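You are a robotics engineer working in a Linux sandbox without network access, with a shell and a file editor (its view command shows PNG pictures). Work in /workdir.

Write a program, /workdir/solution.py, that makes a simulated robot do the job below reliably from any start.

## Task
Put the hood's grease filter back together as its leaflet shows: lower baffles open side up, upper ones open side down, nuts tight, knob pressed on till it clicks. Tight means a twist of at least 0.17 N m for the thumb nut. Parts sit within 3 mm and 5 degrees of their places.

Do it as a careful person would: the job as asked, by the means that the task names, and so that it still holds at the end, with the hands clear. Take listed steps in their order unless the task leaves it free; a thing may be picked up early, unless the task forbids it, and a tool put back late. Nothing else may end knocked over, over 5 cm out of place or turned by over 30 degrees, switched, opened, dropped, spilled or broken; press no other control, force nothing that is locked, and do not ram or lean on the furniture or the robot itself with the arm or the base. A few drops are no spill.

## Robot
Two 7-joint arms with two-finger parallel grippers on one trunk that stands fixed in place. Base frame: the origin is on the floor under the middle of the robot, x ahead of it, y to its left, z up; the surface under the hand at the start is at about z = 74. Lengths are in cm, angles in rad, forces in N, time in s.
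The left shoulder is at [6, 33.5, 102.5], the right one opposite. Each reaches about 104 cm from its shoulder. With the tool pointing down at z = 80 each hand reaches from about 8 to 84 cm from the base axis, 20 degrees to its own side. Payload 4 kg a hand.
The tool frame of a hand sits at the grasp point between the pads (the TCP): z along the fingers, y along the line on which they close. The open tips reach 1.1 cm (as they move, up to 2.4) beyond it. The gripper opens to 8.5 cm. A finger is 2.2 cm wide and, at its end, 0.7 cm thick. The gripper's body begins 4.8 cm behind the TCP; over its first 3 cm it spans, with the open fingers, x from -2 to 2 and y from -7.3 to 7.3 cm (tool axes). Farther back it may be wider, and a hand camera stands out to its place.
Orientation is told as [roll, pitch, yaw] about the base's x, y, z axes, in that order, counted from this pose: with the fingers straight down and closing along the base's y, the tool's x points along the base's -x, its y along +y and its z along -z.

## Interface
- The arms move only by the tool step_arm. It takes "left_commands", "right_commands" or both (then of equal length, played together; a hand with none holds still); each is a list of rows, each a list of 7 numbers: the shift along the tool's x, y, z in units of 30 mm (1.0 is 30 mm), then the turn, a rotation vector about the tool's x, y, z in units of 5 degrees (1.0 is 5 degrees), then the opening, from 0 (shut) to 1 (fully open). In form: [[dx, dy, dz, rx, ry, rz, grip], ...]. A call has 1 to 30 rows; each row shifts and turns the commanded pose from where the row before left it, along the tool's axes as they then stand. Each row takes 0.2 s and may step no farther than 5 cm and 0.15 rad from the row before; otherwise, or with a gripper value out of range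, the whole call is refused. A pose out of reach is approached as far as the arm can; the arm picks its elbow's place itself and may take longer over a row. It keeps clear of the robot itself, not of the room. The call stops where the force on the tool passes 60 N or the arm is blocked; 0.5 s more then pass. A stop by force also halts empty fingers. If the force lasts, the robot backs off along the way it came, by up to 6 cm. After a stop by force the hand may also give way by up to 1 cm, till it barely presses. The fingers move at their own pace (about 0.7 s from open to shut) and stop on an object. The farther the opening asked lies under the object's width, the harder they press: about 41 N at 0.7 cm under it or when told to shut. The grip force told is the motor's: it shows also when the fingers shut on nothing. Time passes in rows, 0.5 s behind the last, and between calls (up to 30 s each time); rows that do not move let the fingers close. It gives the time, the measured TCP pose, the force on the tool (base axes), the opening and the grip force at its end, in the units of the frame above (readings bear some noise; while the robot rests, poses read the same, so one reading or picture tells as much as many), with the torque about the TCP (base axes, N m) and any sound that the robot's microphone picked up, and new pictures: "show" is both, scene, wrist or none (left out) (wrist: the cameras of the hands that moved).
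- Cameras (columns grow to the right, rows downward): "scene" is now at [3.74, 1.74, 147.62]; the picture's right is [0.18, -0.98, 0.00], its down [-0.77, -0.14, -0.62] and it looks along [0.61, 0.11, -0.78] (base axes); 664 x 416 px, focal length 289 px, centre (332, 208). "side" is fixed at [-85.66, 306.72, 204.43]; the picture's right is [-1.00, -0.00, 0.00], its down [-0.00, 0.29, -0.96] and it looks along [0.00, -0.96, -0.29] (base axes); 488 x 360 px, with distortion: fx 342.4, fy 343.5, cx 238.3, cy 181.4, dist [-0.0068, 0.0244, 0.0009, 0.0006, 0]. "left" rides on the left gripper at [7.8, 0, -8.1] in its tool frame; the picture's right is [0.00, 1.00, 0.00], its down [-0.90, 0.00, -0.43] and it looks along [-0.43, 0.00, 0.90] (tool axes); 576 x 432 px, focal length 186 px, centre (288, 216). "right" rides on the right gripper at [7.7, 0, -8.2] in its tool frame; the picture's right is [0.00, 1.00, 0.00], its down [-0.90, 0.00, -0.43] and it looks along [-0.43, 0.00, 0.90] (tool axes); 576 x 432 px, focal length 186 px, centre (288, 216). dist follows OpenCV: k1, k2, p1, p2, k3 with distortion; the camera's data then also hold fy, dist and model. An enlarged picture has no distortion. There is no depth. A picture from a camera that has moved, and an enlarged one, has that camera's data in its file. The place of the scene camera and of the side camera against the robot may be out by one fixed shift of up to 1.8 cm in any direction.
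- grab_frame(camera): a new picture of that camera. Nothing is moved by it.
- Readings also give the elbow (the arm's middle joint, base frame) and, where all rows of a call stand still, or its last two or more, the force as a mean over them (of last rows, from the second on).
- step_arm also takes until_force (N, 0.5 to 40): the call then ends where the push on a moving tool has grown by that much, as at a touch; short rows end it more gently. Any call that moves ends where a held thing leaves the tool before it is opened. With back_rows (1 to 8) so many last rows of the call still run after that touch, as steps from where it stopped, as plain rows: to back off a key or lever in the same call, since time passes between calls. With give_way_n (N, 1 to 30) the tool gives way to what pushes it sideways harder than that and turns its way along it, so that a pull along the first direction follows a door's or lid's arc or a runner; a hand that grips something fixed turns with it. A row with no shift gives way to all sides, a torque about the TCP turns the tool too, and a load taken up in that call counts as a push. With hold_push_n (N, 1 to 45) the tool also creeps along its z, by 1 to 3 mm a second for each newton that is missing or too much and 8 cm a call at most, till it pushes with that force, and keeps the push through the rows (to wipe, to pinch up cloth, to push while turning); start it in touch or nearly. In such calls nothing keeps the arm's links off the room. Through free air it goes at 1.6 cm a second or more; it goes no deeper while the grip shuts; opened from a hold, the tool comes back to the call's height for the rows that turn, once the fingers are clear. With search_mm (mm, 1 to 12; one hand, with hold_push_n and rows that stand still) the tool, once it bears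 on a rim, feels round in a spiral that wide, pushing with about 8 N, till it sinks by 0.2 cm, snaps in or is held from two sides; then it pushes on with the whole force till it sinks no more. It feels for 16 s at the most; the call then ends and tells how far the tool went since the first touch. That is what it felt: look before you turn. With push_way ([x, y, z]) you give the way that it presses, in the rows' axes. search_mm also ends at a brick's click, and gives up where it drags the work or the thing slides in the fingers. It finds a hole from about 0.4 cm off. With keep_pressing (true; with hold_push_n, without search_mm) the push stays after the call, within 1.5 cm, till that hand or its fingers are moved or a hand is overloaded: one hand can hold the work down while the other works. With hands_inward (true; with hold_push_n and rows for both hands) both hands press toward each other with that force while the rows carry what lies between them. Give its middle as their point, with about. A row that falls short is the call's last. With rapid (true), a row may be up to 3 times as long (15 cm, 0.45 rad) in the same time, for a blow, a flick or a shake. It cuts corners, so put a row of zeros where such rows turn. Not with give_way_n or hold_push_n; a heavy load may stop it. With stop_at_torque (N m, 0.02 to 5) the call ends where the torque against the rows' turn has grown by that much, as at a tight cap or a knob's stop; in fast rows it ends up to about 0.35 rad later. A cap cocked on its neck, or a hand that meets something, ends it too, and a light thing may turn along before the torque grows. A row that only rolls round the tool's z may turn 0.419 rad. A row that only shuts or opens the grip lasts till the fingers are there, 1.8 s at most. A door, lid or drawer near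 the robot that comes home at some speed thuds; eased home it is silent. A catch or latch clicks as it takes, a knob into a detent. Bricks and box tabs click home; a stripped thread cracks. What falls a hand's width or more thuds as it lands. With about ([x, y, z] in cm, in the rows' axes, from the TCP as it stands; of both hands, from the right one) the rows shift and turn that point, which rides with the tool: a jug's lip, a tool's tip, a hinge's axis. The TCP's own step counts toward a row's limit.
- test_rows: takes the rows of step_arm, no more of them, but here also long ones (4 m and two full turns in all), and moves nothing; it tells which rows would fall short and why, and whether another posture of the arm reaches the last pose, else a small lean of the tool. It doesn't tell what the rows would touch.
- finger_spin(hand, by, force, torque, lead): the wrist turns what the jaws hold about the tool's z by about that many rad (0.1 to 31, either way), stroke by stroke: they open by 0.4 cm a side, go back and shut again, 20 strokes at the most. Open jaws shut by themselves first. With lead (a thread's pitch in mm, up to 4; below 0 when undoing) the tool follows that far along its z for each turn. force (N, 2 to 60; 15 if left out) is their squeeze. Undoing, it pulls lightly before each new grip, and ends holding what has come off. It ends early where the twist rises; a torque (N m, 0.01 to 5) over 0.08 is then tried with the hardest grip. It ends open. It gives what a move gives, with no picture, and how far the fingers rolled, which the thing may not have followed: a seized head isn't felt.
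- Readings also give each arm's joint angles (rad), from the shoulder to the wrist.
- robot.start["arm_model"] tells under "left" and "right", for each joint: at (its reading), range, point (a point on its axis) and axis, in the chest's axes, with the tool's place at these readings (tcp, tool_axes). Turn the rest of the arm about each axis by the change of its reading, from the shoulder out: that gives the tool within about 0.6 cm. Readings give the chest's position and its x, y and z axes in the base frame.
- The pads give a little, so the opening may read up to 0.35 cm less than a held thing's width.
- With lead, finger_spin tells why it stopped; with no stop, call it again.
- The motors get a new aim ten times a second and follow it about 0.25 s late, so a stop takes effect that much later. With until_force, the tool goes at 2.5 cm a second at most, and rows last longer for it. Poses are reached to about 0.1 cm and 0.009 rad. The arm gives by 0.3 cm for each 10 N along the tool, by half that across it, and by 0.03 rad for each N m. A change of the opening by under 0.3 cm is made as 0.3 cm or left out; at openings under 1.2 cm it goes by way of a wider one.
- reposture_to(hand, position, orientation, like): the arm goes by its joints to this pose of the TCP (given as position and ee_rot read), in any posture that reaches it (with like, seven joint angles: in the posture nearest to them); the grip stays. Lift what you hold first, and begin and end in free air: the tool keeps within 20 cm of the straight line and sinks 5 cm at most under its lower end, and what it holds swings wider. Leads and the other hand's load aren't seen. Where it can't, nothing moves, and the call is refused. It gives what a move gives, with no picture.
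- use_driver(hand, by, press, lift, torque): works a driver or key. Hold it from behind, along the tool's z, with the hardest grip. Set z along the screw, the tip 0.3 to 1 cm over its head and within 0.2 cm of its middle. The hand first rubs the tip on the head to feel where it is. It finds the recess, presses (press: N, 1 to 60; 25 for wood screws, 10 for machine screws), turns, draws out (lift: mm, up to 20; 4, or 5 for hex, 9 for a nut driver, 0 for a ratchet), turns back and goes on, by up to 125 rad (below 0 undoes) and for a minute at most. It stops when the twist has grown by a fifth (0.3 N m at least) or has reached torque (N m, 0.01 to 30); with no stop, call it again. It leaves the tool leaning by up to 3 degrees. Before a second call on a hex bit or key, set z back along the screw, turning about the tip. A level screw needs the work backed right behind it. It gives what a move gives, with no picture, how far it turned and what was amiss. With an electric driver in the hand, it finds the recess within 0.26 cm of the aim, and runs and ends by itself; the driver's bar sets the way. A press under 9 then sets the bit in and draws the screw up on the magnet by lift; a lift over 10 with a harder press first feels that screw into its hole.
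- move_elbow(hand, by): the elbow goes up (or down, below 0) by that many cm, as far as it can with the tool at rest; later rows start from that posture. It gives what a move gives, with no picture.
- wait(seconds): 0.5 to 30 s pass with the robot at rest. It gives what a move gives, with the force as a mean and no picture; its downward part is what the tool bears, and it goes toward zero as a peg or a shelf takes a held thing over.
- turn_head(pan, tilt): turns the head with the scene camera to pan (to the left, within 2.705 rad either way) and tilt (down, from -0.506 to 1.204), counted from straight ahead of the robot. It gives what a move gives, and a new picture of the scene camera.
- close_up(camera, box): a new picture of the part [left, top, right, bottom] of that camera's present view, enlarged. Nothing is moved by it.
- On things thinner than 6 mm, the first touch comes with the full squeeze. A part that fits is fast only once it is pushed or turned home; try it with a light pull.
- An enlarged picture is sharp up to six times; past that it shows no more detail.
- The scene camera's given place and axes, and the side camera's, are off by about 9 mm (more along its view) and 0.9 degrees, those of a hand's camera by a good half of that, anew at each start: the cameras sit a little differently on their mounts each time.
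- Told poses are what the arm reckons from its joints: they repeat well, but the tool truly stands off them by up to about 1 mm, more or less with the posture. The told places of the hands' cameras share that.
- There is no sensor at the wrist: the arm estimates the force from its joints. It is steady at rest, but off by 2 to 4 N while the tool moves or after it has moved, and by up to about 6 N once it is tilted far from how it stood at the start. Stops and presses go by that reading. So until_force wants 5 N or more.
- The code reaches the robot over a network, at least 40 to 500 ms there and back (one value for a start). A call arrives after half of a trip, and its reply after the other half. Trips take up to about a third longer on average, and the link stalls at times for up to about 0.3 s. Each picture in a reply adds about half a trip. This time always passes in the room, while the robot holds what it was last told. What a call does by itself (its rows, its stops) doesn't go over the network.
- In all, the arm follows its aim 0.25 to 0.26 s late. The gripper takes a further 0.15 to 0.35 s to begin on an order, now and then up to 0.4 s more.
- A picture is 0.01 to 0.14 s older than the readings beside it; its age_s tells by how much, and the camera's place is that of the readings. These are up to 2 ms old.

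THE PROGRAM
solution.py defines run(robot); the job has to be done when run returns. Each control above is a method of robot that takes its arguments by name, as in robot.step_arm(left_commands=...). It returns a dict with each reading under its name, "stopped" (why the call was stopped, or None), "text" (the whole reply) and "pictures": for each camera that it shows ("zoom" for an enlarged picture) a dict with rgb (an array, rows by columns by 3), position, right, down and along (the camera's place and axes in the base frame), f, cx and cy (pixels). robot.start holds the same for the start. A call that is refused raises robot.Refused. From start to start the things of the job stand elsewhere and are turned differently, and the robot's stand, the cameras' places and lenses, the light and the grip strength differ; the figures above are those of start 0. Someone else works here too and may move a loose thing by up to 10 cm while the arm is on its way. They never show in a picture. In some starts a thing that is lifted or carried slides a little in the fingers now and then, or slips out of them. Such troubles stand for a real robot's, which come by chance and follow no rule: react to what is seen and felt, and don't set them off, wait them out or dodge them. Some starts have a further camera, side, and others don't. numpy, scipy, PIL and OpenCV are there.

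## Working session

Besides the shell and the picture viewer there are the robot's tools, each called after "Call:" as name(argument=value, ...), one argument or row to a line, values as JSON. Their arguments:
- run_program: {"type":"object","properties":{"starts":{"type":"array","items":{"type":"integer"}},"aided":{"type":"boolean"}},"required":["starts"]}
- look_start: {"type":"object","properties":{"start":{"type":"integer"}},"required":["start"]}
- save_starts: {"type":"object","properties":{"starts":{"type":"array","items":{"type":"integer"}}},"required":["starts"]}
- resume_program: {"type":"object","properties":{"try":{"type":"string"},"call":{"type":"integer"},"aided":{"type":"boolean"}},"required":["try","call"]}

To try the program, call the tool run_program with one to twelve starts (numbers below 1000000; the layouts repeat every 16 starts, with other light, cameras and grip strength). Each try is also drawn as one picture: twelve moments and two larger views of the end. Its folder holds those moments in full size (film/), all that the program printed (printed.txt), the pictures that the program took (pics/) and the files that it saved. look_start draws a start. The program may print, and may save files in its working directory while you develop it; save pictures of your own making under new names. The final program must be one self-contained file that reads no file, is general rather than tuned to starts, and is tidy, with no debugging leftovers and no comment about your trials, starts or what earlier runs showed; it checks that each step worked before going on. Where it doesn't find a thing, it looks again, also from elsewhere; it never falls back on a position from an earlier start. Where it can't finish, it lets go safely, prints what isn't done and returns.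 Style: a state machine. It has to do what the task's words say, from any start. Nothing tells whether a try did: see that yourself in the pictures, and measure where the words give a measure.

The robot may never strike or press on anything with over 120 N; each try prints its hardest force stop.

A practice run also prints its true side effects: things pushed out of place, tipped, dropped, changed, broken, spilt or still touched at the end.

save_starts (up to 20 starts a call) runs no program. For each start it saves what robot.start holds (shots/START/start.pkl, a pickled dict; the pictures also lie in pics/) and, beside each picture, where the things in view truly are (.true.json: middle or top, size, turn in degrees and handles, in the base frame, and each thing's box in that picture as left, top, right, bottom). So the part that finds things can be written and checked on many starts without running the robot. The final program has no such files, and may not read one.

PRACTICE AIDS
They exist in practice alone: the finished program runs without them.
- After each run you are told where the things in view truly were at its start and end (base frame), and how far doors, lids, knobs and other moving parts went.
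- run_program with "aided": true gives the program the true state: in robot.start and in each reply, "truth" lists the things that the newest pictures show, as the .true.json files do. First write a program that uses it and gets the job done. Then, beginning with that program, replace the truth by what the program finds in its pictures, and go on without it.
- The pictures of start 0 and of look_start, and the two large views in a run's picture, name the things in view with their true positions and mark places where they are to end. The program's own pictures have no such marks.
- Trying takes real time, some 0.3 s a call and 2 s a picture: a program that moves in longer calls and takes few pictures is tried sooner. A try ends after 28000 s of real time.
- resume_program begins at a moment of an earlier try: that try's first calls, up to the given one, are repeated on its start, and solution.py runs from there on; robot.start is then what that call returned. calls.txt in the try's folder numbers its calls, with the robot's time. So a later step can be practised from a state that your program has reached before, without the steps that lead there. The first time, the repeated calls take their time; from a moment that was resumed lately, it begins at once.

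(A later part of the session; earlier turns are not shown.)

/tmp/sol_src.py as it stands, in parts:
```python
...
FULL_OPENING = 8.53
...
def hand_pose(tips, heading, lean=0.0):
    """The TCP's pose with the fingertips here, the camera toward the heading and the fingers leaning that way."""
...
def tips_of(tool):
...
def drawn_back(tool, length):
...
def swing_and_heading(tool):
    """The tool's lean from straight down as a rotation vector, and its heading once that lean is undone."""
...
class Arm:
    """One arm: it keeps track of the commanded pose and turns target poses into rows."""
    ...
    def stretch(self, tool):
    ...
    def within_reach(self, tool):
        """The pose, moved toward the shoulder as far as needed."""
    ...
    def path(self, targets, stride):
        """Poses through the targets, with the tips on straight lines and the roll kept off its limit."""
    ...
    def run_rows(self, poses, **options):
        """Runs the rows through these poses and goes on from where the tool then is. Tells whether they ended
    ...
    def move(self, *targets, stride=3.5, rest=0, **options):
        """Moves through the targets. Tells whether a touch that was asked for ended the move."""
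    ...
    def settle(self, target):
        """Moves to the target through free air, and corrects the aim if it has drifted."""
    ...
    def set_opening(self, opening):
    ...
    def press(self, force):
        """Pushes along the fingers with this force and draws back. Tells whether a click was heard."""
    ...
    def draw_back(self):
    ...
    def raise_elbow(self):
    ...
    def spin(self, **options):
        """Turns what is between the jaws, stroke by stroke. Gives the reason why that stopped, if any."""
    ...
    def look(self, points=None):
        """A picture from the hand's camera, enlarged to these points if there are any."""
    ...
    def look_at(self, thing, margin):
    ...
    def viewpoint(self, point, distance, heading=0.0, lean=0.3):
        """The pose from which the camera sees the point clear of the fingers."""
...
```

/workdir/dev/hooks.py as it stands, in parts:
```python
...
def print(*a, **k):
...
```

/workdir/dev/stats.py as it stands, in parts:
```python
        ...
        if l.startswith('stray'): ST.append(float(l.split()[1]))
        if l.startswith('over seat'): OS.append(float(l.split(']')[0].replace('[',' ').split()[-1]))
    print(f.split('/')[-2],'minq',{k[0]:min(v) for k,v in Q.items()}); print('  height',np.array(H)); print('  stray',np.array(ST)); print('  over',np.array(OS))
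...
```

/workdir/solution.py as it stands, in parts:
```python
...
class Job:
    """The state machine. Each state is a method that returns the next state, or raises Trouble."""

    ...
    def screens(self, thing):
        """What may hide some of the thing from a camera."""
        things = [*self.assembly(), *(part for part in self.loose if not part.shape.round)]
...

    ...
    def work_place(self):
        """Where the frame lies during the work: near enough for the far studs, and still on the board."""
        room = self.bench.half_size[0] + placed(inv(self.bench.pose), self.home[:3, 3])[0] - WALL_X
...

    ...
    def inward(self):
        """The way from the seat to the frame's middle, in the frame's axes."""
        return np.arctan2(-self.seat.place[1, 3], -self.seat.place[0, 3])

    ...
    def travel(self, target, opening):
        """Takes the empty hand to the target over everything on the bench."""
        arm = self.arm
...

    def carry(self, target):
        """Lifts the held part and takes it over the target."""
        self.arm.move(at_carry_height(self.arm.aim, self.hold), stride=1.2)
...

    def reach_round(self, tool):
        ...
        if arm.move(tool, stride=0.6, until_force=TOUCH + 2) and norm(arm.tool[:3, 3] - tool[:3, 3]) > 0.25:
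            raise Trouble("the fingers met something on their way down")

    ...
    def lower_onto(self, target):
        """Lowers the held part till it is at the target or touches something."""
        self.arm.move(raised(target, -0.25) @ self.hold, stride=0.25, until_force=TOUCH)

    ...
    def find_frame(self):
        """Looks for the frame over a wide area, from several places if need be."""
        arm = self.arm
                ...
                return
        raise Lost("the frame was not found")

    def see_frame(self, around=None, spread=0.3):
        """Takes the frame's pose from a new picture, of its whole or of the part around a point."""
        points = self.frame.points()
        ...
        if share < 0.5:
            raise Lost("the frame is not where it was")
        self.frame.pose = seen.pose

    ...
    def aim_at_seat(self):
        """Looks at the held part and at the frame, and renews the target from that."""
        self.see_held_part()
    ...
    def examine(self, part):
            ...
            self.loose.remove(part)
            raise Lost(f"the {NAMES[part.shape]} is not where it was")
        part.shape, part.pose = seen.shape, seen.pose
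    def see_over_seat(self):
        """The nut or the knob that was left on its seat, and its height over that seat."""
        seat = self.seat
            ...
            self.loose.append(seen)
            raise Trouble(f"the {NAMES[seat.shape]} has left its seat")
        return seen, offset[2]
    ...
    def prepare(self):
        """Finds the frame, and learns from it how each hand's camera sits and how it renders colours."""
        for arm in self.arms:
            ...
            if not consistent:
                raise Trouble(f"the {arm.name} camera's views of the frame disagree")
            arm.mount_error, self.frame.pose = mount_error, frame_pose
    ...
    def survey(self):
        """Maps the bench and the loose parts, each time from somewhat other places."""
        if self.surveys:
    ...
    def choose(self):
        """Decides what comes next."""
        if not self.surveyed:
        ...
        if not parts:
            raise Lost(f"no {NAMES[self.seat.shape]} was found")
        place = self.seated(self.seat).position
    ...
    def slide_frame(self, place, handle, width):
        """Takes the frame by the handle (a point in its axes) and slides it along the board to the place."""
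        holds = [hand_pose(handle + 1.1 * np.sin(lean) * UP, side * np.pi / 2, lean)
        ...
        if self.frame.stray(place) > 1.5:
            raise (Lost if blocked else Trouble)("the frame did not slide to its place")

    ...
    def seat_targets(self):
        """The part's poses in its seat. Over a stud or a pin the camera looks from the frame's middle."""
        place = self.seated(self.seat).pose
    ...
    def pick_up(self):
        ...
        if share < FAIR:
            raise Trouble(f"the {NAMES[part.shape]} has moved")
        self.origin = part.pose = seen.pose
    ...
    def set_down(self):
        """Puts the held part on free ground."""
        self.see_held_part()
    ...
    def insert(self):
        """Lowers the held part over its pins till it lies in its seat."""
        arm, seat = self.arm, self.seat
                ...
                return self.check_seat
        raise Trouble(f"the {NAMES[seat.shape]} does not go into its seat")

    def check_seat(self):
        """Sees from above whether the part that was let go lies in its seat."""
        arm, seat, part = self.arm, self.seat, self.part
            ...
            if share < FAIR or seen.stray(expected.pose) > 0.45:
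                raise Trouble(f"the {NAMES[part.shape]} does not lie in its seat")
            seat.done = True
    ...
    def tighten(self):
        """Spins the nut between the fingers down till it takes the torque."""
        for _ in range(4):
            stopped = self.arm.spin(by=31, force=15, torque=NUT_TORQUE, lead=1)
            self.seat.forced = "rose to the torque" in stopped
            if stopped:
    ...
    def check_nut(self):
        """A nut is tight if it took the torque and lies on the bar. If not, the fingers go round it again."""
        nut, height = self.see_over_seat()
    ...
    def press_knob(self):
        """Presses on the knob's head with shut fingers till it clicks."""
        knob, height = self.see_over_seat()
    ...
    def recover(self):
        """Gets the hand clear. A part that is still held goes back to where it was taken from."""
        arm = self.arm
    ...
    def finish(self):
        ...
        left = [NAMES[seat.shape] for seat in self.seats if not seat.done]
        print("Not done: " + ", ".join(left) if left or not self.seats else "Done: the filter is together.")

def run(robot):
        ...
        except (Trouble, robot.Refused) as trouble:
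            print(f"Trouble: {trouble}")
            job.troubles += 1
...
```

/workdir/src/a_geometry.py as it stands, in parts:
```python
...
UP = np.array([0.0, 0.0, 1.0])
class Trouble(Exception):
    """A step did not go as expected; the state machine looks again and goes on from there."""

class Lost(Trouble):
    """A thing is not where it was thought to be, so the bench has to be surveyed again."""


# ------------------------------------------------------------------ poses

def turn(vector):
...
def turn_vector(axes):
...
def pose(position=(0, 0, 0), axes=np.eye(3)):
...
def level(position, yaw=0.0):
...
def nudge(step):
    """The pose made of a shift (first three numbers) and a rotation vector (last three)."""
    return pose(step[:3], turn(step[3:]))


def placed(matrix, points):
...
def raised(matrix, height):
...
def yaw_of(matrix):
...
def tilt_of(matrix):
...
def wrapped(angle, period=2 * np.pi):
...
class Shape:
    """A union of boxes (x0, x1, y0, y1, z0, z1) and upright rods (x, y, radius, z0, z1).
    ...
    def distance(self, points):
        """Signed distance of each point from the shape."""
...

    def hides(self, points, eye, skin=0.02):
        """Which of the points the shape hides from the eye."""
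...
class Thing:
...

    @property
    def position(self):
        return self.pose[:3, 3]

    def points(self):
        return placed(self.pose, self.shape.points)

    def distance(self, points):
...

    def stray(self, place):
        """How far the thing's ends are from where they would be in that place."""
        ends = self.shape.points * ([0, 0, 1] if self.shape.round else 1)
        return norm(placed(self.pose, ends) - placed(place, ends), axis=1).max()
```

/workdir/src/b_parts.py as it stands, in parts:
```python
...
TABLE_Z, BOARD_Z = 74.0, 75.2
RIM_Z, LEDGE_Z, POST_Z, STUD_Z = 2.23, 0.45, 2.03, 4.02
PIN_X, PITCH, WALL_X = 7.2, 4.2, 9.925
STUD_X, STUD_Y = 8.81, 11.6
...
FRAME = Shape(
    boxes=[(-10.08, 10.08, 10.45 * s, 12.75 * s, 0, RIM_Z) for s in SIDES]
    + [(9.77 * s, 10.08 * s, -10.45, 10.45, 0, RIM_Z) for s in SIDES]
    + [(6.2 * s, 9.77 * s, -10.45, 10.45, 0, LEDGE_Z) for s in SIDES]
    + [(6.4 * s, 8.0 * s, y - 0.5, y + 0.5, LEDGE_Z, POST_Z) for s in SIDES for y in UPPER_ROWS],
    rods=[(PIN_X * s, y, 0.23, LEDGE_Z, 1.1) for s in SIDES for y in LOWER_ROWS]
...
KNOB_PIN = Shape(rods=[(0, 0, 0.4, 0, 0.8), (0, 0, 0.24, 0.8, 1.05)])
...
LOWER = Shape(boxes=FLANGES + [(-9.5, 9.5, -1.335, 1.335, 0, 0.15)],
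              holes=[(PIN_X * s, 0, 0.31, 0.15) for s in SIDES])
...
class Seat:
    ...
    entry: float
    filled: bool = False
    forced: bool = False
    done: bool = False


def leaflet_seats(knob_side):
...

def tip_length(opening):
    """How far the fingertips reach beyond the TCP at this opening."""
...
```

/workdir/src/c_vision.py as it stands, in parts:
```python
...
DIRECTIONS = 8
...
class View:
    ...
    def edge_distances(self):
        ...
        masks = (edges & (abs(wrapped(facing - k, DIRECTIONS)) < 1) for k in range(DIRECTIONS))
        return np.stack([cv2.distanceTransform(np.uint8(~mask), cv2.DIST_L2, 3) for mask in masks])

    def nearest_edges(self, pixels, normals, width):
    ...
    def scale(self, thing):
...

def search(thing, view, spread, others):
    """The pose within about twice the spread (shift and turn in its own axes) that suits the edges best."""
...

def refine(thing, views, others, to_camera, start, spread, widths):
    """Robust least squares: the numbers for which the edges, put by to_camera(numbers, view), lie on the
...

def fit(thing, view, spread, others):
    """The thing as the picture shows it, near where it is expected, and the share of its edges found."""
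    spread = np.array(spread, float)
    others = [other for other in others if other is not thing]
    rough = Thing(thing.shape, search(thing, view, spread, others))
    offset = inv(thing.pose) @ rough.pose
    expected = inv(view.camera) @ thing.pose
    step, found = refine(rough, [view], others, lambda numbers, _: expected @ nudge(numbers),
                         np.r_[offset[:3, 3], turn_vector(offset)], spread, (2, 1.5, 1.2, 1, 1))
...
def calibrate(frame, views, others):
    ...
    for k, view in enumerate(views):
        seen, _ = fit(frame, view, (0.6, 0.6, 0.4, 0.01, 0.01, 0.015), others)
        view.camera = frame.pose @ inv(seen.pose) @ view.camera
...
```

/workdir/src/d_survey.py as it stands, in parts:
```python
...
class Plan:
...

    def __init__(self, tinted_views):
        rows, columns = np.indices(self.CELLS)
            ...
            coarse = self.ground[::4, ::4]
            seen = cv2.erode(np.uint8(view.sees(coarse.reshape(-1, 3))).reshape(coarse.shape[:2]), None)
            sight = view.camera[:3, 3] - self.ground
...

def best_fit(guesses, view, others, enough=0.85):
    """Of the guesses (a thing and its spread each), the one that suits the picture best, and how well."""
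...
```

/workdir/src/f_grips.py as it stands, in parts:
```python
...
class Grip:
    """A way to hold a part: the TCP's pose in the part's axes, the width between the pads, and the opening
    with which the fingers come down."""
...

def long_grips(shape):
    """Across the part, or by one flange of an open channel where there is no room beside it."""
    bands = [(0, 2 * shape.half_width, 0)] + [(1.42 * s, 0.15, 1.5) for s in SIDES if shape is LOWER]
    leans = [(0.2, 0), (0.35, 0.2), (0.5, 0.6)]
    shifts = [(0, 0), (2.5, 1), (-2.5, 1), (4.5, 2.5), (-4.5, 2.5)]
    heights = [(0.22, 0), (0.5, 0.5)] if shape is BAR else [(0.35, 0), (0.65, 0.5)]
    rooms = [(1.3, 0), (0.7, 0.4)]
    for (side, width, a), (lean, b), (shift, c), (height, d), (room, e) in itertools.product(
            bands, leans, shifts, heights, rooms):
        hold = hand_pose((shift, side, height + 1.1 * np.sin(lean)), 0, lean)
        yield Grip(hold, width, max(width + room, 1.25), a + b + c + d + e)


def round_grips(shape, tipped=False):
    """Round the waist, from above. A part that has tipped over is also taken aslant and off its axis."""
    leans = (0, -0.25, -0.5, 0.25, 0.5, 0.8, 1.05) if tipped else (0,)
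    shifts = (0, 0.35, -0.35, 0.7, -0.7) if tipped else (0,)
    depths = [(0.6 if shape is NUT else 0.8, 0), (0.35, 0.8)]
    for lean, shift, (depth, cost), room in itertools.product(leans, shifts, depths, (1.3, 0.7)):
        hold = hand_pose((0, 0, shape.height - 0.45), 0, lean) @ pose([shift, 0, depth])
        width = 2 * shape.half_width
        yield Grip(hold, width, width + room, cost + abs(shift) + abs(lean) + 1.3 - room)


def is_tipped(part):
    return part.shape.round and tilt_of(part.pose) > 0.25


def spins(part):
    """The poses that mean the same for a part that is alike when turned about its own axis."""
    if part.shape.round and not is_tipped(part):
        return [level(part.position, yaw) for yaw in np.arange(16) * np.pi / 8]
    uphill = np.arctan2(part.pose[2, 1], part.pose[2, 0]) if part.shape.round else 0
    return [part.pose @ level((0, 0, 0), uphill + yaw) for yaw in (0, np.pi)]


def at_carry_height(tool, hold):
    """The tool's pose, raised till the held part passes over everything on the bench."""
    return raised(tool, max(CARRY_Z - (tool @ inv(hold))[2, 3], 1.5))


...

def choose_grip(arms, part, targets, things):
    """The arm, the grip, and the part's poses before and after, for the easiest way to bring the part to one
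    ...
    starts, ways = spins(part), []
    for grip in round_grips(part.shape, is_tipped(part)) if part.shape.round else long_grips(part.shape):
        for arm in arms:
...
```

```bash
cd /workdir && mkdir -p old && cp -r src old/src_014 && python3 - <<'EOF'
def sub(p, *pairs):
    s=open(p).read()
    for a,b in pairs:
        assert s.count(a)==1,(p,a,s.count(a))
        s=s.replace(a,b)
    open(p,'w').write(s)

sub('src/a_geometry.py',
('''class Lost(Trouble):
    """A thing is not where it was thought to be, so the bench has to be surveyed again."""


''',''),
('''    def hides(self, points, eye, skin=0.02):''','''    def headroom(self, points):
        """How far the points can come down before one of them meets the shape."""
        flat = points[:, None, :2]
        over_boxes = ((flat > self.boxes[:, :2, 0]) & (flat < self.boxes[:, :2, 1])).all(axis=2)
        over_rods = norm(flat - self.rods[:, :2], axis=2) < self.rods[:, 2]
        heights = points[:, 2:] - np.r_[self.boxes[:, 2, 1], self.rods[:, 4]]
        return heights[np.hstack([over_boxes, over_rods])].min(initial=np.inf)

    def hides(self, points, eye, skin=0.02):'''),
('''    def points(self):
        return placed(self.pose, self.shape.points)
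''','''    @property
    def middle(self):
        return placed(self.pose, self.shape.height / 2 * UP)

    def points(self):
        return placed(self.pose, self.shape.points)
'''),
('''    def stray(self, place):
        """How far the thing's ends are from where they would be in that place."""
        ends = self.shape.points * ([0, 0, 1] if self.shape.round else 1)
        return norm(placed(self.pose, ends) - placed(place, ends), axis=1).max()
''','''    def stray(self, place):
        """How far the thing's ends are from where they would be in that place, either way round."""
        ends = self.shape.points * ([0, 0, 1] if self.shape.round else 1)
        return min(norm(placed(self.pose, ends) - placed(place, ends * [way, way, 1]), axis=1).max() for way in SIDES)

    def landed(self, things):
        """The thing, brought straight down from above onto the first of the others that it meets."""
        fall = min(other.shape.headroom(placed(inv(other.pose), self.points())) for other in things)
        return Thing(self.shape, raised(self.pose, -fall))
'''))

sub('src/b_parts.py',
('''def tip_length(opening):''','''def frame_with(seats):
    """The frame and the parts in these seats as one shape."""
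    boxes = [placed(seat.place, box.T).T for seat in seats for box in seat.shape.boxes]
    rods = [rod + seat.place[[0, 1, 3, 2, 2], [3, 3, 0, 3, 3]] for seat in seats for rod in seat.shape.rods]
    return Shape([*FRAME.boxes, *boxes], [*FRAME.rods, *rods])


def kinds_of(shape):
    """An upper baffle is a lower one turned over."""
    return (LOWER, UPPER) if shape in (LOWER, UPPER) else (shape,)


def tip_length(opening):'''),
('''    filled: bool = False
    forced: bool = False
    done: bool = False
''','''    filled: bool = False
    forced: bool = False
    done: bool = False
    efforts: int = 0
'''))

sub('src/c_vision.py',
('''        return np.stack([cv2.distanceTransform(np.uint8(~mask), cv2.DIST_L2, 3) for mask in masks])
''','''        return np.minimum([cv2.distanceTransform(np.uint8(~mask), cv2.DIST_L2, 3) for mask in masks], 1000)

    def misses(self, poses, points, tangents):
        """For each of the poses, how many pixels each edge point is from a like edge of the picture."""
        to_camera = np.float32(inv(self.camera) @ poses).transpose(0, 2, 1)
        spots = np.float32(points) @ to_camera[:, :3, :3] + to_camera[:, 3:, :3]
        ways = np.float32(tangents) @ to_camera[:, :3, :3]
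        ways = ways[..., :2] * spots[..., 2:] - spots[..., :2] * ways[..., 2:]
        facing = np.rint(np.arctan2(-ways[..., 0], ways[..., 1]) * (DIRECTIONS / np.pi)).astype(int) % DIRECTIONS
        pixels = np.clip(np.rint(self.pixels(spots)), 0, self.size - 1).astype(int)
        return self.edge_distances[facing, pixels[..., 1], pixels[..., 0]]
'''))
s=open('src/c_vision.py').read()
a=s.index('def search('); b=s.index('def refine(')
s=s[:a]+'''def search(thing, views, spread, others):
    """The pose within about twice the spread (shift and turn in its own axes) that suits the edges best."""
    random = np.random.default_rng(0)
    edges = [(view, *view.visible_edges(thing, others)) for view in views]
    edges = [(view, *random.permutation(np.stack(seen, axis=1))[:250 // len(views)].transpose(1, 0, 2))
             for view, *seen in edges if len(seen[0]) >= 10]
    if not edges:
        return thing.pose
    reach = views[0].scale(thing) * max(spread[:3].max(), spread[3:].max() * thing.shape.radius)
    steps = random.uniform(-2, 2, (4000, 6)) * np.where(np.arange(4000) % 4, 1, 0.3)[:, None]
    for fineness in (0.2, 0.1, 0.05, 0.025, 0.012):
        poses = thing.pose @ nudge(steps * spread)
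        misses = np.hstack([view.misses(poses, *seen) for view, *seen in edges]) / max(fineness * reach, 1.2)
        scores = (1 / (1 + misses ** 2)).mean(axis=1) - 0.003 * (steps ** 2)[:, spread > 0].sum(axis=1)
        best = steps[np.argsort(-scores)[:40]]
        steps = np.concatenate([best, np.repeat(best, 25, axis=0) + random.normal(0, fineness, (1000, 6))])
    return thing.pose @ nudge(best[0] * spread)


'''+s[b:]
open('src/c_vision.py','w').write(s)
sub('src/c_vision.py',
('''def fit(thing, view, spread, others):
    """The thing as the picture shows it, near where it is expected, and the share of its edges found."""''',
'''def fit(thing, views, spread, others):
    """The thing as the pictures show it, near where it is expected, and the share of its edges found."""'''),
('search(thing, view, spread, others))','search(thing, views, spread, others))'),
('''    expected = inv(view.camera) @ thing.pose
    step, found = refine(rough, [view], others, lambda numbers, _: expected @ nudge(numbers),''',
'''    step, found = refine(rough, views, others, lambda numbers, view: inv(view.camera) @ thing.pose @ nudge(numbers),'''),
('fit(frame, view, (0.6','fit(frame, [view], (0.6'))
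sub('src/a_geometry.py',
('''    """The pose made of a shift (first three numbers) and a rotation vector (last three)."""
    return pose(step[:3], turn(step[3:]))
''','''    """The pose made of a shift (first three numbers) and a rotation vector (last three), or many at once."""
    matrix = np.tile(np.eye(4), (*step.shape[:-1], 1, 1))
    matrix[..., :3, :3], matrix[..., :3, 3] = turn(step[..., 3:]), step[..., :3]
    return matrix
'''))

s=open('src/d_survey.py').read()
a=s.index('def best_fit(')
s=s[:a]+'''def best_fit(guesses, views, others, enough=0.85):
    """Of the guesses (a thing and its spread each), the one that suits the pictures best, and how well."""
    best, best_share = None, -1
    for thing, spread in guesses:
        seen, share = fit(thing, views, spread, others)
        if share > best_share + 0.02:
            best, best_share = seen, share
        if share > enough:
            break
    return best, best_share


def usual_guesses(shape, where, bench):
    """The part lying about there on the bench, right way up or tipped over the board's edge."""
    for rest in bench.rests(shape, where):
        tipped = tilt_of(rest) > 0.1
        if shape.round:
            spread = (0.7, 0.7, 0.6, 0.2, 0.2, 0) if tipped else (0.8, 0.8, 0.08, 0, 0, 0)
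        else:
            spread = (0.7, 0.5, 0.2, 0.06, 0.02, 0.04) if tipped else (0.7, 0.5, 0.08, 0.005, 0.005, 0.04)
        yield Thing(shape, rest), spread


def identify(part, views, bench, others):
    """What a part is and how it lies on the bench that was seen only roughly, and how well that suits the pictures."""
    fits = [best_fit(usual_guesses(shape, part.pose, bench), views, others) for shape in kinds_of(part.shape)]
    # An open channel shows all the edges of a closed back and more, so a near tie means open side up.
    return fits[0] if fits[0][1] > fits[-1][1] - 0.06 else fits[-1]


def fallen_guesses(part, ground):
    """The part as it may lie about there after a fall: on other things, on its side or upside down."""
    def landed(shape, tip):
        return Thing(shape, tipped_over(shape, level(part.middle, yaw_of(part.pose)), tip)).landed(ground)

    if part.shape.round:
        tips = [turn(bearing * UP)[:, 0] * tilt for tilt in np.linspace(0, np.pi, 7)
                for bearing in np.linspace(0, 2 * np.pi, int(1 + 9 * np.sin(tilt)), endpoint=False)]
        return [(landed(part.shape, tip), (0.4, 0.4, 0.4, 0.2, 0.2, 0)) for tip in tips]
    along, across = level((0, 0, 0), yaw_of(part.pose))[:3, :2].T
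    guesses = []
    for shape, roll in itertools.product(kinds_of(part.shape), np.linspace(-1.5, 1.5, 7)):
        if shape is part.shape or abs(roll) < 1.2:
            pitched = (landed(shape, turn_vector(turn(pitch * across) @ turn(roll * along)))
                       for pitch in np.linspace(-0.2, 0.2, 9))
            guesses.append((min(pitched, key=lambda thing: thing.middle[2]), (0.4, 0.4, 0.4, 0.15, 0.04, 0.03)))
    return guesses


def find_fallen(part, views, ground):
    return best_fit(fallen_guesses(part, ground), views, ground[1:], enough=1)


def loose_parts(tinted_views, bench, assembly):
    """The parts that lie about the frame, roughly placed."""
    frame = assembly[0]
    plan = Plan(tinted_views, assembly)
    open_ground = (bench.beyond_table(plan.ground) < -0.7) & plan.around(frame.pose, 21, 26.5)
    plan.keep(open_ground)
    parts = []
    for material, shape, least in (("steel", LOWER, 0.4), ("black", BAR, 0.5)):
        for _, where in plan.find(plan.masks[material], shape, least):
            view = min((view for view, _ in tinted_views), key=lambda view: norm(view.camera[:3, 3] - where[:3, 3]))
            parts.append(identify(Thing(shape, where), [view], bench, assembly)[0])
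            open_ground &= plan.around(parts[-1].pose, 2 * shape.half_length + 2.5, 2 * shape.half_width + 2.5)
    open_ground &= placed(inv(bench.pose), plan.ground)[..., 0] < bench.half_size[0] - 1.5
    singles = [Plan([entry], assembly) for entry in tinted_views]
    for material, shape, most in (("brass", NUT, 5), ("black", KNOB, 1)):
        spots = [spot for single in singles for spot in single.find(single.masks[material] & open_ground, shape, 0.25)]
        kept = []
        for _, where in sorted(spots, key=lambda spot: -spot[0]):
            if all(norm(where[:2, 3] - other.position[:2]) > 2.3 for other in kept):
                kept.append(Thing(shape, bench.rests(shape, where)[0]))
        parts += kept[:most]
    return parts


'''
open('src/d_survey.py','w').write(s)
sub('src/d_survey.py',
('def __init__(self, tinted_views):','def __init__(self, tinted_views, screens=()):'),
('view.sees(coarse.reshape(-1, 3))','view.sees(coarse.reshape(-1, 3), screens)'))

s=open('src/f_grips.py').read()
a=s.index('def long_grips('); b=s.index('def is_tipped(')
s=s[:a]+'''def long_grips(shape):
    """Across the part, or by one flange of an open channel where there is no room beside it."""
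    bands = [(0, 2 * shape.half_width, 0)] + [(1.42 * s, 0.15, 1.5) for s in SIDES if shape is LOWER]
    leans = [(0.2, 0), (0.35, 0.2), (0.5, 0.6)]
    shifts = [(0, 0), (2.5, 1), (-2.5, 1), (4.5, 2.5), (-4.5, 2.5)]
    heights = [(0.22, 0), (0.5, 0.5)] if shape is BAR else [(0.35, 0), (0.65, 0.5)]
    rooms = [(1.3, 0), (0.7, 0.4)]
    for (side, width, a), (lean, b), (shift, c), (height, d), (room, e) in itertools.product(
            bands, leans, shifts, heights, rooms):
        hold = hand_pose((shift, side, height + 1.1 * np.sin(lean)), 0, lean)
        yield Grip(hold, width, max(width + room, 1.25), a + b + c + d + e)


def round_grips(shape, leans=(0,), shifts=(0,)):
    """Round the head."""
    depths = [(0.6 if shape is NUT else 0.8, 0), (0.35, 0.8)]
    for lean, shift, (depth, cost), room in itertools.product(leans, shifts, depths, (1.3, 0.7)):
        hold = hand_pose((0, 0, shape.height - 0.45), 0, lean) @ pose([shift, 0, depth])
        width = 2 * shape.half_width
        yield Grip(hold, width, width + room, cost + abs(shift) + abs(lean) + 1.3 - room)


def usual_grips(part):
    return list(round_grips(part.shape) if part.shape.round else long_grips(part.shape))


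def awkward_grips(part):
    """Grips that only serve to move a part that is hemmed in or has tipped over: aslant, shallow, from a side."""
    shape = part.shape
    if shape.round:
        leans = [lean for lean in 0.262 * np.arange(-2, 12) if abs(abs(lean) - tilt_of(part.pose)) < 1.1]
        return list(round_grips(shape, leans, shifts=(0, 0.35, -0.35, 0.7, -0.7)))
    grips = []
    for quarter, lean, shift, depth, room in itertools.product(
            (0, 1, -1), (0.05, 0.3), (0, 2, -2, 4, -4, 6, -6), (0.9, 0.55, 0.3), (1.3, 0.7)):
        width, height = np.roll([2 * shape.half_width, shape.height], quarter)
        sideways = pose(shape.height / 2 * UP, turn([quarter * np.pi / 2, 0, 0]))
        hold = sideways @ hand_pose((shift, 0, height / 2 - depth + 1.1 * np.sin(lean)), 0, lean)
        grips.append(Grip(hold, width, width + room, abs(shift) / 2 + 2 * (1 - depth) + 1.3 - room))
    return grips


'''+s[b:]
open('src/f_grips.py','w').write(s)
sub('src/f_grips.py',
('''def is_tipped(part):
    return part.shape.round and tilt_of(part.pose) > 0.25


''',''),
('if part.shape.round and not is_tipped(part):\n        return [level(part.position, yaw) for yaw in np.arange(16) * np.pi / 8]',
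 'if part.shape.round and np.sin(tilt_of(part.pose)) < 0.25:\n        return [part.pose @ level((0, 0, 0), yaw - yaw_of(part.pose)) for yaw in np.arange(16) * np.pi / 8]'),
('''    return raised(tool, max(CARRY_Z - (tool @ inv(hold))[2, 3], 1.5))''','''    return raised(tool, max(CARRY_Z - (tool @ inv(hold))[2, 3], 2))'''),
('def choose_grip(arms, part, targets, things):','def choose_grip(arms, part, grips, targets, things):'),
('    for grip in round_grips(part.shape, is_tipped(part)) if part.shape.round else long_grips(part.shape):','    for grip in grips:'))
EOF
cat > src/g_job.py <<'EOF'
# ------------------------------------------------------------------ the job

NUT_TORQUE = 0.24
KNOB_FORCES = (36, 45, 45)
TOUCH = 7
SURE, FAIR = 0.72, 0.55
MOST_TROUBLES, MOST_ROUNDS, MOST_STATES = 30, 120, 1000


class Job:
    """The state machine. Each state is a method that returns the next state, or raises Trouble."""

    def __init__(self, robot):
        self.arms = [Arm(robot, name) for name in ("left", "right")]
        self.arm = self.arms[0]
        self.frame = self.home = self.bench = self.knob_side = None
        self.seats, self.loose, self.tried = [], [], []
        self.surveys = self.rounds = self.troubles = 0
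        # The part in work, its seat (None while it is only moved aside), its poses before and after,
        # the planned grip, and the TCP's pose in the part's axes while the part is held.
        self.part = self.seat = self.origin = self.target = self.grip = self.hold = None

    # -------------------------------------------------------------- what is where

    def seated(self, seat):
        return Thing(seat.shape, self.frame.pose @ seat.place)

    def assembly(self, but=None):
        pin = Thing(KNOB_PIN, self.frame.pose @ level((0, STUD_Y * self.knob_side, RIM_Z)))
        return [self.frame, pin, *(self.seated(seat) for seat in self.seats if seat.filled and seat is not but)]

    def screens(self, thing):
        """What may hide some of the thing from a camera."""
        things = [*self.assembly(), *(part for part in self.loose if not part.shape.round)]
        near = (other for other in things if other.distance([thing.position])[0] < thing.shape.radius + 4)
        return [self.bench.board, *(other for other in near if other is not thing)]

    def obstacles(self):
        return [self.bench.surroundings, self.bench.board, *self.assembly(), *self.loose]

    def lacking(self, shape):
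        """Whether fewer such parts are known to lie about than there are empty seats for them."""
        kinds = kinds_of(shape)
        return (sum(part.shape in kinds for part in self.loose)
                < sum(seat.shape in kinds and not seat.filled for seat in self.seats))

    def work_place(self):
        """Where the frame lies during the work: near enough for the far studs, and still on the board."""
        room = self.bench.half_size[0] + placed(inv(self.bench.pose), self.home[:3, 3])[0] - WALL_X
        for draw in np.arange(0, room + 0.4, 0.2):
            place = self.home @ pose([-draw, 0, 0])
            far_studs = [(arm, placed(place, [STUD_X, STUD_Y * arm.side, CARRY_Z - BOARD_Z])) for arm in self.arms]
            if max(arm.stretch(hand_pose(stud, 0)) for arm, stud in far_studs) < Arm.REACH - 4:
                break
        return place

    def lane(self):
        """The room that the frame takes, on its way to its work place too."""
        ends = [placed(inv(self.home) @ place, FRAME.points) for place in (self.frame.pose, self.work_place())]
        low, high = np.min(ends, axis=(0, 1)), np.max(ends, axis=(0, 1))
        return Thing(Shape([(low[0], high[0], low[1], high[1], -2, 12)]), self.home)

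    def inward(self):
        """The way from the seat to the frame's middle, in the frame's axes."""
        return np.arctan2(-self.seat.place[1, 3], -self.seat.place[0, 3])

    def height_over_target(self):
        return (self.arm.tool @ inv(self.hold))[2, 3] - self.target[2, 3]

    def lies_in(self, part, seat):
        """Whether a baffle or a bar lies in this seat, or a nut or the knob sits on the tip of its stud or lower."""
        heights = np.arange(0, seat.entry, 0.1) if part.shape.round else [0]
        return part.shape is seat.shape and min(part.stray(raised(self.seated(seat).pose, z)) for z in heights) < 0.45

    def fill(self, seat):
        self.loose.remove(self.part)
        self.part, seat.filled, seat.done = None, True, not seat.shape.round

    # -------------------------------------------------------------- moves that several states use

    def use(self, arm):
        if arm is not self.arm:
            self.park(self.arm)
        self.arm = arm

    def park(self, arm):
        arm.move(raised(arm.aim, max(CARRY_Z + 3 - tips_of(arm.aim)[2], 0)), hand_pose((35, 37 * arm.side, 104), 0))

    def travel(self, target, opening):
        """Takes the empty hand to the target over everything on the bench."""
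        arm = self.arm
        over = [raised(tool, max(CARRY_Z + 1.5 - tips_of(tool)[2], 0)) for tool in (arm.aim, target)]
        if over[0][2, 3] > arm.aim[2, 3] + 2:
            arm.move(over[0])
        arm.opening = opening
        arm.move(*over, target, rest=2)

    def carry(self, target):
        """Lifts the held part and takes it over the target."""
        self.arm.move(at_carry_height(self.arm.aim, self.hold), stride=1.2)
        self.arm.move(at_carry_height(target @ self.hold, self.hold), stride=2.5, rest=2)

    def close_on(self, tool, width):
        """Brings the open fingers down along their own axis and shuts them on something of this width."""
        arm = self.arm
        arm.settle(drawn_back(tool, 1.8))
        if arm.move(tool, stride=0.6, until_force=TOUCH + 2) and norm(arm.tool[:3, 3] - tool[:3, 3]) > 0.25:
            raise Trouble("the fingers met something on their way down")
        arm.set_opening(0)
        if not max(width - 0.45, width / 3) < arm.width < width + 0.25:
            raise Trouble(f"the fingers hold {arm.width} cm, not {width:.1f} cm")

    def lower_onto(self, target):
        """Lowers the held part till it is at the target or touches something."""
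        self.arm.move(raised(target, -0.25) @ self.hold, stride=0.25, until_force=TOUCH)

    def let_go(self):
        self.part.pose, self.hold = self.arm.tool @ inv(self.hold), None
        self.arm.set_opening(self.grip.release)

    # -------------------------------------------------------------- looks that several states use

    def find_frame(self):
        """Looks for the frame over a wide area, from several places if need be."""
        arm, shape = self.arm, frame_with([seat for seat in self.seats if seat.filled])
        expected = self.frame.pose if self.frame else level((68, 0, BOARD_Z))
        guesses = [(Thing(shape, expected), (0.6, 0.6, 0, 0, 0, 0.04))]
        guesses += [(Thing(shape, expected @ pose([x, y, 0])), (3, 3, 0, 0, 0, 0.08))
                    for y in (0, 9, -9, 18, -18) for x in (3, -3, 9, -9)]
        for side in (0, 10, -10):
            self.travel(arm.viewpoint(expected[:3, 3] + [0, side, 0], 36, lean=0.25), FULL_OPENING)
            seen, share = best_fit(guesses, [arm.look()], [], enough=0.62)
            if share > 0.45:
                self.frame = Thing(FRAME, seen.pose)
                return
        raise Trouble("the frame was not found")

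    def see_frame(self, around=None, spread=0.3):
        """Takes the frame's pose from a new picture, of its whole or of the part around a point."""
        points = self.frame.points()
        view = self.arm.look(points if around is None else points[norm(points - around, axis=1) < 14])
        expected = Thing(FRAME, level((*self.frame.position[:2], BOARD_Z), yaw_of(self.frame.pose)))
        seen, share = fit(expected, [view], (spread, spread, 0.05, 0.002, 0.002, spread / 20), self.screens(self.frame))
        if share < 0.5:
            raise Trouble("the frame is not where it was")
        self.frame.pose = seen.pose

    def see_held_part(self):
        """Takes the part's pose in the hand from a new picture, as it may slide. Tells whether it was seen."""
        arm, shape = self.arm, self.part.shape
        expected = Thing(shape, arm.tool @ inv(self.hold))
        spreads = ([(0.12, 0.05, 0.15, 0.005, 0.02, 0), (0.4, 0.05, 0.4, 0.005, 0.15, 0)] if shape.round else
                   [(0.2, 0.06, 0.12, 0.005, 0.012, 0.006), (0.8, 0.1, 0.4, 0.01, 0.1, 0.01)])
        seen, share = best_fit([(expected, spread) for spread in spreads], [arm.look_at(expected, 0.5)], [], SURE)
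        if share > FAIR:
            self.part.pose, self.hold = seen.pose, inv(seen.pose) @ arm.tool
        return share > FAIR

    def aim_at_seat(self):
        """Looks at the held part and at the frame, and renews the target from that."""
        if not self.see_held_part():
            raise Trouble(f"the {NAMES[self.part.shape]} is not as it was taken")
        in_frame = inv(self.frame.pose) @ self.target
        self.see_frame(around=self.part.position)
        self.target = self.frame.pose @ in_frame

    def look_down_on(self, part, margin):
        """Two pictures of the part from above, from either side."""
        heading = 0 if part.shape.round else wrapped(yaw_of(part.pose), np.pi)
        self.use(max(self.arms, key=lambda arm: arm.side * part.position[1] + 15 * (arm is self.arm)))
        above = self.arm.viewpoint(part.position, 19 if part.shape.round else 23, heading, 0.15)
        views = []
        for side in SIDES:
            self.travel(self.arm.within_reach(above @ pose([0, side * (5 + self.surveys % 3), 0])), 5)
            views.append(self.arm.look_at(part, margin))
        return views

    def examine(self, part):
        """Settles what a loose part is and how it lies."""
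        seen, share = identify(part, self.look_down_on(part, 2.2), self.bench, self.screens(part))
        if share < SURE:
            ground = [thing for thing in self.obstacles() if thing is not part]
            fallen = find_fallen(part, self.look_down_on(part, 6), ground)
            seen, share = fallen if fallen[1] > share + 0.05 else (seen, share)
        if share < (SURE + FAIR) / 2:
            raise Trouble(f"the {NAMES[part.shape]} is not where it was")
        part.shape, part.pose = seen.shape, seen.pose

    def see_over_seat(self):
        """The nut or the knob that was left on its seat, and its height over that seat."""
        seat = self.seat
        place = self.seated(seat).pose
        tools = [hand_pose(place[:3, 3] + (seat.shape.height + 1.6) * UP, self.inward() + aside)
                 for aside in (0, 0.5, -0.5, 1, -1)]
        arm, tool = min(itertools.product(self.arms, tools),
                        key=lambda way: way[0].strain(way[1]) + (way[0] is not self.arm))
        self.use(arm)
        self.travel(tool, 2 * seat.shape.half_width + 1.3)
        self.see_frame(around=place[:3, 3], spread=0.6)
        expected = Thing(seat.shape, raised(self.seated(seat).pose, 0.2))
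        seen, share = fit(expected, [arm.look_at(expected, 0.8)], (0.1, 0.1, 0.3, 0.03, 0.03, 0), self.assembly(seat))
        print("over seat", (inv(self.seated(seat).pose) @ seen.pose)[:3, 3].round(2), round(tilt_of(seen.pose), 3))
        if share < FAIR or not self.lies_in(seen, seat):
            self.part, seat.filled = expected, False
            raise Trouble(f"the {NAMES[seat.shape]} has left its seat")
        return seen, seen.position[2] - self.seated(seat).position[2]

    # -------------------------------------------------------------- states: getting to know the bench

    def prepare(self):
        """Finds the frame, and learns from it how each hand's camera sits and how it renders colours."""
        for arm in self.arms:
            arm.raise_elbow()
        self.park(next(arm for arm in self.arms if arm is not self.arm))
        self.find_frame()
        for arm in self.arms:
            self.use(arm)
            views = []
            for heading, lean in ((0, 0.4), (1.3 * arm.side, 0.1), (-1.3 * arm.side, 0.3), (0, 0)):
                self.travel(arm.viewpoint(self.frame.position, 25 + self.troubles, heading, lean), FULL_OPENING)
                views.append(arm.look(self.frame.points()))
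            mount_error, frame_pose, consistent = calibrate(self.frame, views, [])
            if not consistent:
                raise Trouble(f"the {arm.name} camera's views of the frame disagree")
            arm.mount_error, self.frame.pose = mount_error, frame_pose
            for view in views:
                view.camera = view.told @ mount_error
            arm.wood_tint = wood_tint(self.frame, views[0])
        pins = {side: Thing(KNOB_PIN, self.frame.pose @ level((0, STUD_Y * side, RIM_Z))) for side in SIDES}
        self.knob_side = max(SIDES, key=lambda side: fit(pins[side], views, (0.03, 0.03, 0, 0, 0, 0), [self.frame])[1])
        self.home = level((*self.frame.position[:2], BOARD_Z), yaw_of(self.frame.pose))
        self.seats = leaflet_seats(self.knob_side)
        return self.survey

    def survey(self):
        """Maps the bench and the loose parts, each time from somewhat other places."""
        if self.surveys:
            self.find_frame()
        shift = 3 * np.array([np.sin(2 * self.surveys), np.sin(3 * self.surveys), 0])
        self.surveys += 1
        views = []
        for arm in sorted(self.arms, key=lambda arm: arm is not self.arm):
            self.use(arm)
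            for x, y, lean in ((-6, 28, 0.25), (-27, 22, 0.05)):
                station = self.home[:3, 3] + [x, y * arm.side, 26] + shift
                self.travel(arm.within_reach(hand_pose(station, 0, lean)), FULL_OPENING)
                views.append((arm.look(), arm.wood_tint))
        if not self.bench:
            plan = Plan(views)
            self.bench = Bench(plan.patch("wood", 0.75), plan.patch("table", 4))
        self.loose = loose_parts(views, self.bench, self.assembly())
        # The survey doesn't show what has fallen on the frame or on other parts.
        if self.part and self.lacking(self.part.shape):
            self.loose.append(self.part)
        print("loose", [(NAMES[part.shape][:7], part.position.round(1).tolist()) for part in self.loose])
        return self.survey if self.surveys < 3 and any(map(self.lacking, NAMES)) else self.choose

    def choose(self):
        """Decides what comes next."""
        self.rounds += 1
        self.seat = next((seat for seat in self.seats if not seat.done), None)
        if not self.seat:
            return self.return_frame
        if self.rounds > MOST_ROUNDS:
            return self.finish
        if self.seat.filled:
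            return self.check_nut if self.seat.shape is NUT else self.press_knob
        lane = self.lane()
        parts = [part for part in self.loose if lane.distance(part.points()).min() < 1.2]
        if parts:
            self.seat = None
        elif not any(seat.filled for seat in self.seats) and self.frame.stray(self.work_place()) > 1.5:
            return self.draw_frame
        else:
            parts = [part for part in self.loose if part.shape is self.seat.shape]
        if not parts:
            raise Trouble(f"no {NAMES[self.seat.shape]} was found")
        place = self.seated(self.seat).position if self.seat else self.frame.position
        self.part = min(parts, key=lambda part: (sum(norm(part.position - spot) < 2 for spot in self.tried),
                                                 part.shape.round, norm(part.position - place)))
        return self.pick_up

    # -------------------------------------------------------------- states: moving the frame

    def slide_frame(self, place, handle, width):
        """Takes the frame by the handle (a point in its axes) and slides it along the board to the place."""
        holds = [hand_pose(handle + 1.1 * np.sin(lean) * UP, side * np.pi / 2, lean)
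                 for side in SIDES for lean in (0.2, 0.35)]
        arm, hold = min(itertools.product(self.arms, holds),
                        key=lambda way: way[0].strain(self.frame.pose @ way[1], place @ way[1]))
        self.use(arm)
        self.travel(drawn_back(self.frame.pose @ hold, APPROACH + 2), width + 1.4)
        self.see_frame(spread=0.6)
        self.close_on(self.frame.pose @ hold, width)
        goal = place @ hold
        arm.move(raised(goal, arm.aim[2, 3] - goal[2, 3]), stride=0.5, until_force=30)
        self.frame.pose = arm.tool @ inv(hold)
        arm.set_opening(width + 1.4)
        arm.move(drawn_back(arm.aim, APPROACH + 2), rest=2)
        self.see_frame(spread=0.8)
        if self.frame.stray(place) > 1.5:
            raise Trouble("the frame did not slide to its place")

    def draw_frame(self):
        self.slide_frame(self.work_place(), np.array([-WALL_X, 0, 0.9]), 0.35)
        return self.choose

    def return_frame(self):
        self.slide_frame(self.home, np.array([-STUD_X, 0, RIM_Z + 0.25]), 2 * BAR.half_width)
        return self.finish

    # -------------------------------------------------------------- states: moving a part

    def seat_targets(self):
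        """The part's poses in its seat. Over a stud or a pin the camera looks from the frame's middle."""
        place = self.seated(self.seat).pose
        if not self.seat.shape.round:
            return [(0, place @ level((0, 0, 0), yaw)) for yaw in (0, np.pi)]
        return [(abs(aside), place @ level((0, 0, 0), self.inward() + aside)) for aside in (0, 0.5, -0.5, 1, -1)]

    def aside_targets(self):
        """The part's poses on free ground near by, where both arms reach a small part. A part that has tipped
        over is turned as near to upright as the hand can bring it."""
        part, shape = self.part, self.part.shape
        obstacles = [thing for thing in (self.lane(), *self.loose) if thing is not part]
        worst = max if shape.round else min
        spots = sorted(self.bench.free_spots(part, obstacles, room=3),
                       key=lambda spot: worst(arm.stretch(hand_pose(spot[:3, 3], 0)) for arm in self.arms) > 66)
        yaws, hinge, tilts = ((np.arange(8) * np.pi / 4, 1, (0.35, np.pi / 2)) if shape.round else
                              ((0, np.pi), 0, (0.8,)))
        tips = [0] + [side * tilt for tilt in tilts for side in SIDES if tilt < tilt_of(part.pose) - 0.3]
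        places = [(0.2 * k, spot @ level((0, 0, 0), yaw)) for k, spot in enumerate(spots[:12:4]) for yaw in yaws]
        return [(cost + 8 * abs(tip), tipped_over(shape, place, tip * place[:3, hinge]))
                for cost, place in places for tip in tips]

    def plan_move(self):
        """The way to bring the part to its seat or, if it can't go there as it lies, to free ground."""
        part, things = self.part, self.obstacles()
        plain = usual_grips(part) if tilt_of(part.pose) < (0.25 if part.shape.round else 0.7) else []
        way = self.seat and choose_grip(self.arms, part, plain, self.seat_targets(), things)
        if way:
            return way
        self.seat, targets = None, self.aside_targets()
        return (choose_grip(self.arms, part, plain, targets, things)
                or choose_grip(self.arms, part, awkward_grips(part), targets, things))

    def pick_up(self):
        """Takes the part and carries it over its seat or over free ground."""
        part = self.part
        self.tried.append(part.position)
        self.examine(part)
        for seat in self.seats:
            if not seat.filled and self.lies_in(part, seat):
                self.fill(seat)
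                return self.choose
        if self.seat and part.shape is not self.seat.shape:
            return self.choose
        way = self.plan_move()
        if not way:
            return self.rake
        arm, self.grip, part.pose, self.target = way
        print("grip", NAMES[part.shape], arm.name, round(self.grip.cost, 2), round(self.grip.width, 2),
              round(tilt_of(part.pose), 2), self.target[:3, 3].round(1), round(tilt_of(self.target), 2))
        self.use(arm)
        self.travel(drawn_back(part.pose @ self.grip.hold, APPROACH), self.grip.opening)
        tipping = 0.04 if tilt_of(part.pose) > 0.05 else 0.003
        spread = (0.3, 0.3, 0.08 + 4 * tipping, tipping, tipping, 0 if part.shape.round else 0.015)
        seen, share = fit(part, [arm.look_at(part, 0.8)], spread, self.screens(part))
        if share < FAIR:
            raise Trouble(f"the {NAMES[part.shape]} has moved")
        self.origin = part.pose = seen.pose
        self.close_on(part.pose @ self.grip.hold, self.grip.width)
        self.hold = self.grip.hold
        self.carry(self.target)
        if not self.seat:
            return self.set_down
        return self.set_on_stud if part.shape is NUT else self.insert

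    def rake(self):
        """Draws a part that can't be gripped where it lies toward open ground, under the shut fingertips."""
        part = self.part
        others = [thing for thing in (self.bench.surroundings, *self.assembly(), *self.loose) if thing is not part]
        ways = [3 * turn(angle * UP)[:, 0] for angle in np.arange(8) * np.pi / 4]
        way = max(ways, key=lambda way: min(thing.distance(part.points() + way + 2 * UP).mean() for thing in others))
        top = np.r_[part.middle[:2], part.points()[:, 2].max()]
        tools = [hand_pose(top, yaw_of(part.pose) + half_turn) for half_turn in (0, np.pi)]
        arm, tool = min(itertools.product(self.arms, tools), key=lambda way: way[0].strain(way[1]))
        self.use(arm)
        self.travel(raised(tool, 1.5), 0)
        arm.move(raised(tool, -1.5), stride=0.25, until_force=TOUCH - 1)
        arm.run_rows(arm.path([pose(way) @ arm.aim], 0.3), hold_push_n=4)
        arm.draw_back()
        part.pose = pose(way / 2) @ part.pose
        return self.survey

    def set_down(self):
        """Puts the held part on free ground."""
        seen = self.see_held_part()
        self.lower_onto(self.target)
        if seen and self.height_over_target() > 0.5:
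            raise Trouble(f"something lies where the {NAMES[self.part.shape]} was to be put")
        self.let_go()
        self.arm.move(drawn_back(self.arm.aim, 3), stride=1.5)
        return self.choose

    def insert(self):
        """Lowers the held part over its pins till it lies in its seat."""
        arm, seat = self.arm, self.seat
        self.aim_at_seat()
        for _ in range(4):
            arm.settle(raised(self.target, seat.entry + 0.35) @ self.hold)
            self.aim_at_seat()
            arm.settle(raised(self.target, seat.entry + 0.15) @ self.hold)
            self.lower_onto(self.target)
            print("height", round(self.height_over_target(), 2))
            if self.height_over_target() < (0.6 if seat.shape is KNOB else 0.3):
                self.let_go()
                return self.check_seat
        raise Trouble(f"the {NAMES[seat.shape]} does not go into its seat")

    def check_seat(self):
        """Sees from above whether the part that was let go lies in its seat."""
        arm, seat, part = self.arm, self.seat, self.part
        arm.move(raised(arm.aim, 4), stride=1.5, rest=2)
        if part.shape is not KNOB:
            self.see_frame()
            expected = self.seated(seat)
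            seen, share = fit(expected, [arm.look_at(part, 1)], (0.2, 0.2, 0.25, 0.02, 0.03, 0.02), self.assembly())
            print("stray", round(seen.stray(expected.pose), 2), share)
            if share < FAIR or not self.lies_in(seen, seat):
                raise Trouble(f"the {NAMES[part.shape]} does not lie in its seat")
        self.fill(seat)
        return self.choose

    # -------------------------------------------------------------- states: making things fast

    def set_on_stud(self):
        """Sets the held nut on its stud, with the wrist wound back for the first turn."""
        arm = self.arm
        self.aim_at_seat()
        self.target = self.target @ level((0, 0, 0), 2.3 - arm.roll(arm.aim))
        arm.move(at_carry_height(self.target @ self.hold, self.hold))
        arm.settle(raised(self.target, self.seat.entry + 0.2) @ self.hold)
        arm.move(self.target @ self.hold, stride=0.15, until_force=TOUCH - 1)
        print("height", round(self.height_over_target(), 2))
        self.fill(self.seat)
        return self.start_thread

    def start_thread(self):
        """Gives the nut between the fingers most of a turn under a light push."""
        arm, hold, self.hold = self.arm, self.hold, None
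        for _ in range(2):
            nut = arm.aim @ inv(hold)
            turns = [nut @ level((0, 0, 0), -angle) @ hold for angle in 0.14 * np.arange(1, 18)]
            arm.run_rows(turns, hold_push_n=5)
        return self.tighten

    def tighten(self):
        """Spins the nut between the fingers down till it takes the torque."""
        for _ in range(4):
            stopped = self.arm.spin(by=31, force=15, torque=NUT_TORQUE, lead=1)
            self.seat.forced = "rose to the torque" in stopped
            if stopped:
                break
        self.arm.set_opening(2 * NUT.half_width + 1.3)
        return self.check_nut

    def check_nut(self):
        """A nut is tight if it took the torque and lies on the bar. If not, the fingers go round it again."""
        seat = self.seat
        nut, height = self.see_over_seat()
        if seat.forced and height < 0.3:
            seat.done = True
            return self.choose
        seat.efforts += 1
        if seat.efforts > 4:
            return self.finish
        arm, grip = self.arm, next(round_grips(NUT))
        heading = swing_and_heading(arm.aim)[1] + 2.3 - arm.roll(arm.aim)
        self.close_on(level(nut.position, heading) @ grip.hold, grip.width)
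        if seat.forced:
            arm.spin(by=-4, force=15, lead=-1)
            seat.forced = False
            return self.check_nut
        if height < 0.4:
            return self.tighten
        self.hold = grip.hold
        return self.start_thread

    def press_knob(self):
        """Presses on the knob's head with shut fingers till it clicks."""
        seat = self.seat
        knob, height = self.see_over_seat()
        if seat.forced and height < 0.3:
            seat.done = True
            return self.choose
        if seat.efforts == len(KNOB_FORCES):
            return self.finish
        arm = self.arm
        arm.opening = 0
        arm.settle(hand_pose(placed(knob.pose, [0, 0, KNOB.height + 0.9]), swing_and_heading(arm.aim)[1]))
        seat.efforts += 1
        seat.forced = arm.press(KNOB_FORCES[seat.efforts - 1])
        return self.press_knob

    # -------------------------------------------------------------- states: trouble and the end

    def recover(self):
        """Gets the hand clear. A part that is still held goes back to where it was taken from."""
        arm = self.arm
        self.troubles += 1
        arm.run_rows([arm.aim] * 2)
        if self.hold is not None and arm.width > self.grip.width / 3:
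            self.carry(self.origin)
            self.lower_onto(self.origin)
            self.let_go()
        elif self.hold is not None:
            self.part.pose, self.hold = arm.tool @ inv(self.hold), None
        if arm.opening < arm.width - 0.1:
            arm.set_opening(max(arm.width + 0.6, 1.25))
        if tips_of(arm.aim)[2] < CARRY_Z:
            arm.draw_back()
        if self.troubles > MOST_TROUBLES:
            return self.finish
        return self.survey if self.seats else self.prepare

    def finish(self):
        self.park(self.arm)

    def report(self):
        undone = [NAMES[seat.shape] for seat in self.seats if not seat.done] if self.seats else ["the whole filter"]
        if self.seats and self.frame.stray(self.home) > 3:
            undone.append("pushing the frame back")
        print("Not done: " + ", ".join(undone) if undone else "Done: the filter is together.")


def run(robot):
    job = Job(robot)
    state = job.prepare
    for _ in range(MOST_STATES):
        try:
            print("state", state.__name__)
            state = state()
        except (Trouble, robot.Refused) as trouble:
            print(f"Trouble: {trouble}")
            state = job.recover
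        if not state:
            break
    job.report()
EOF
```

```text
(no output)
```

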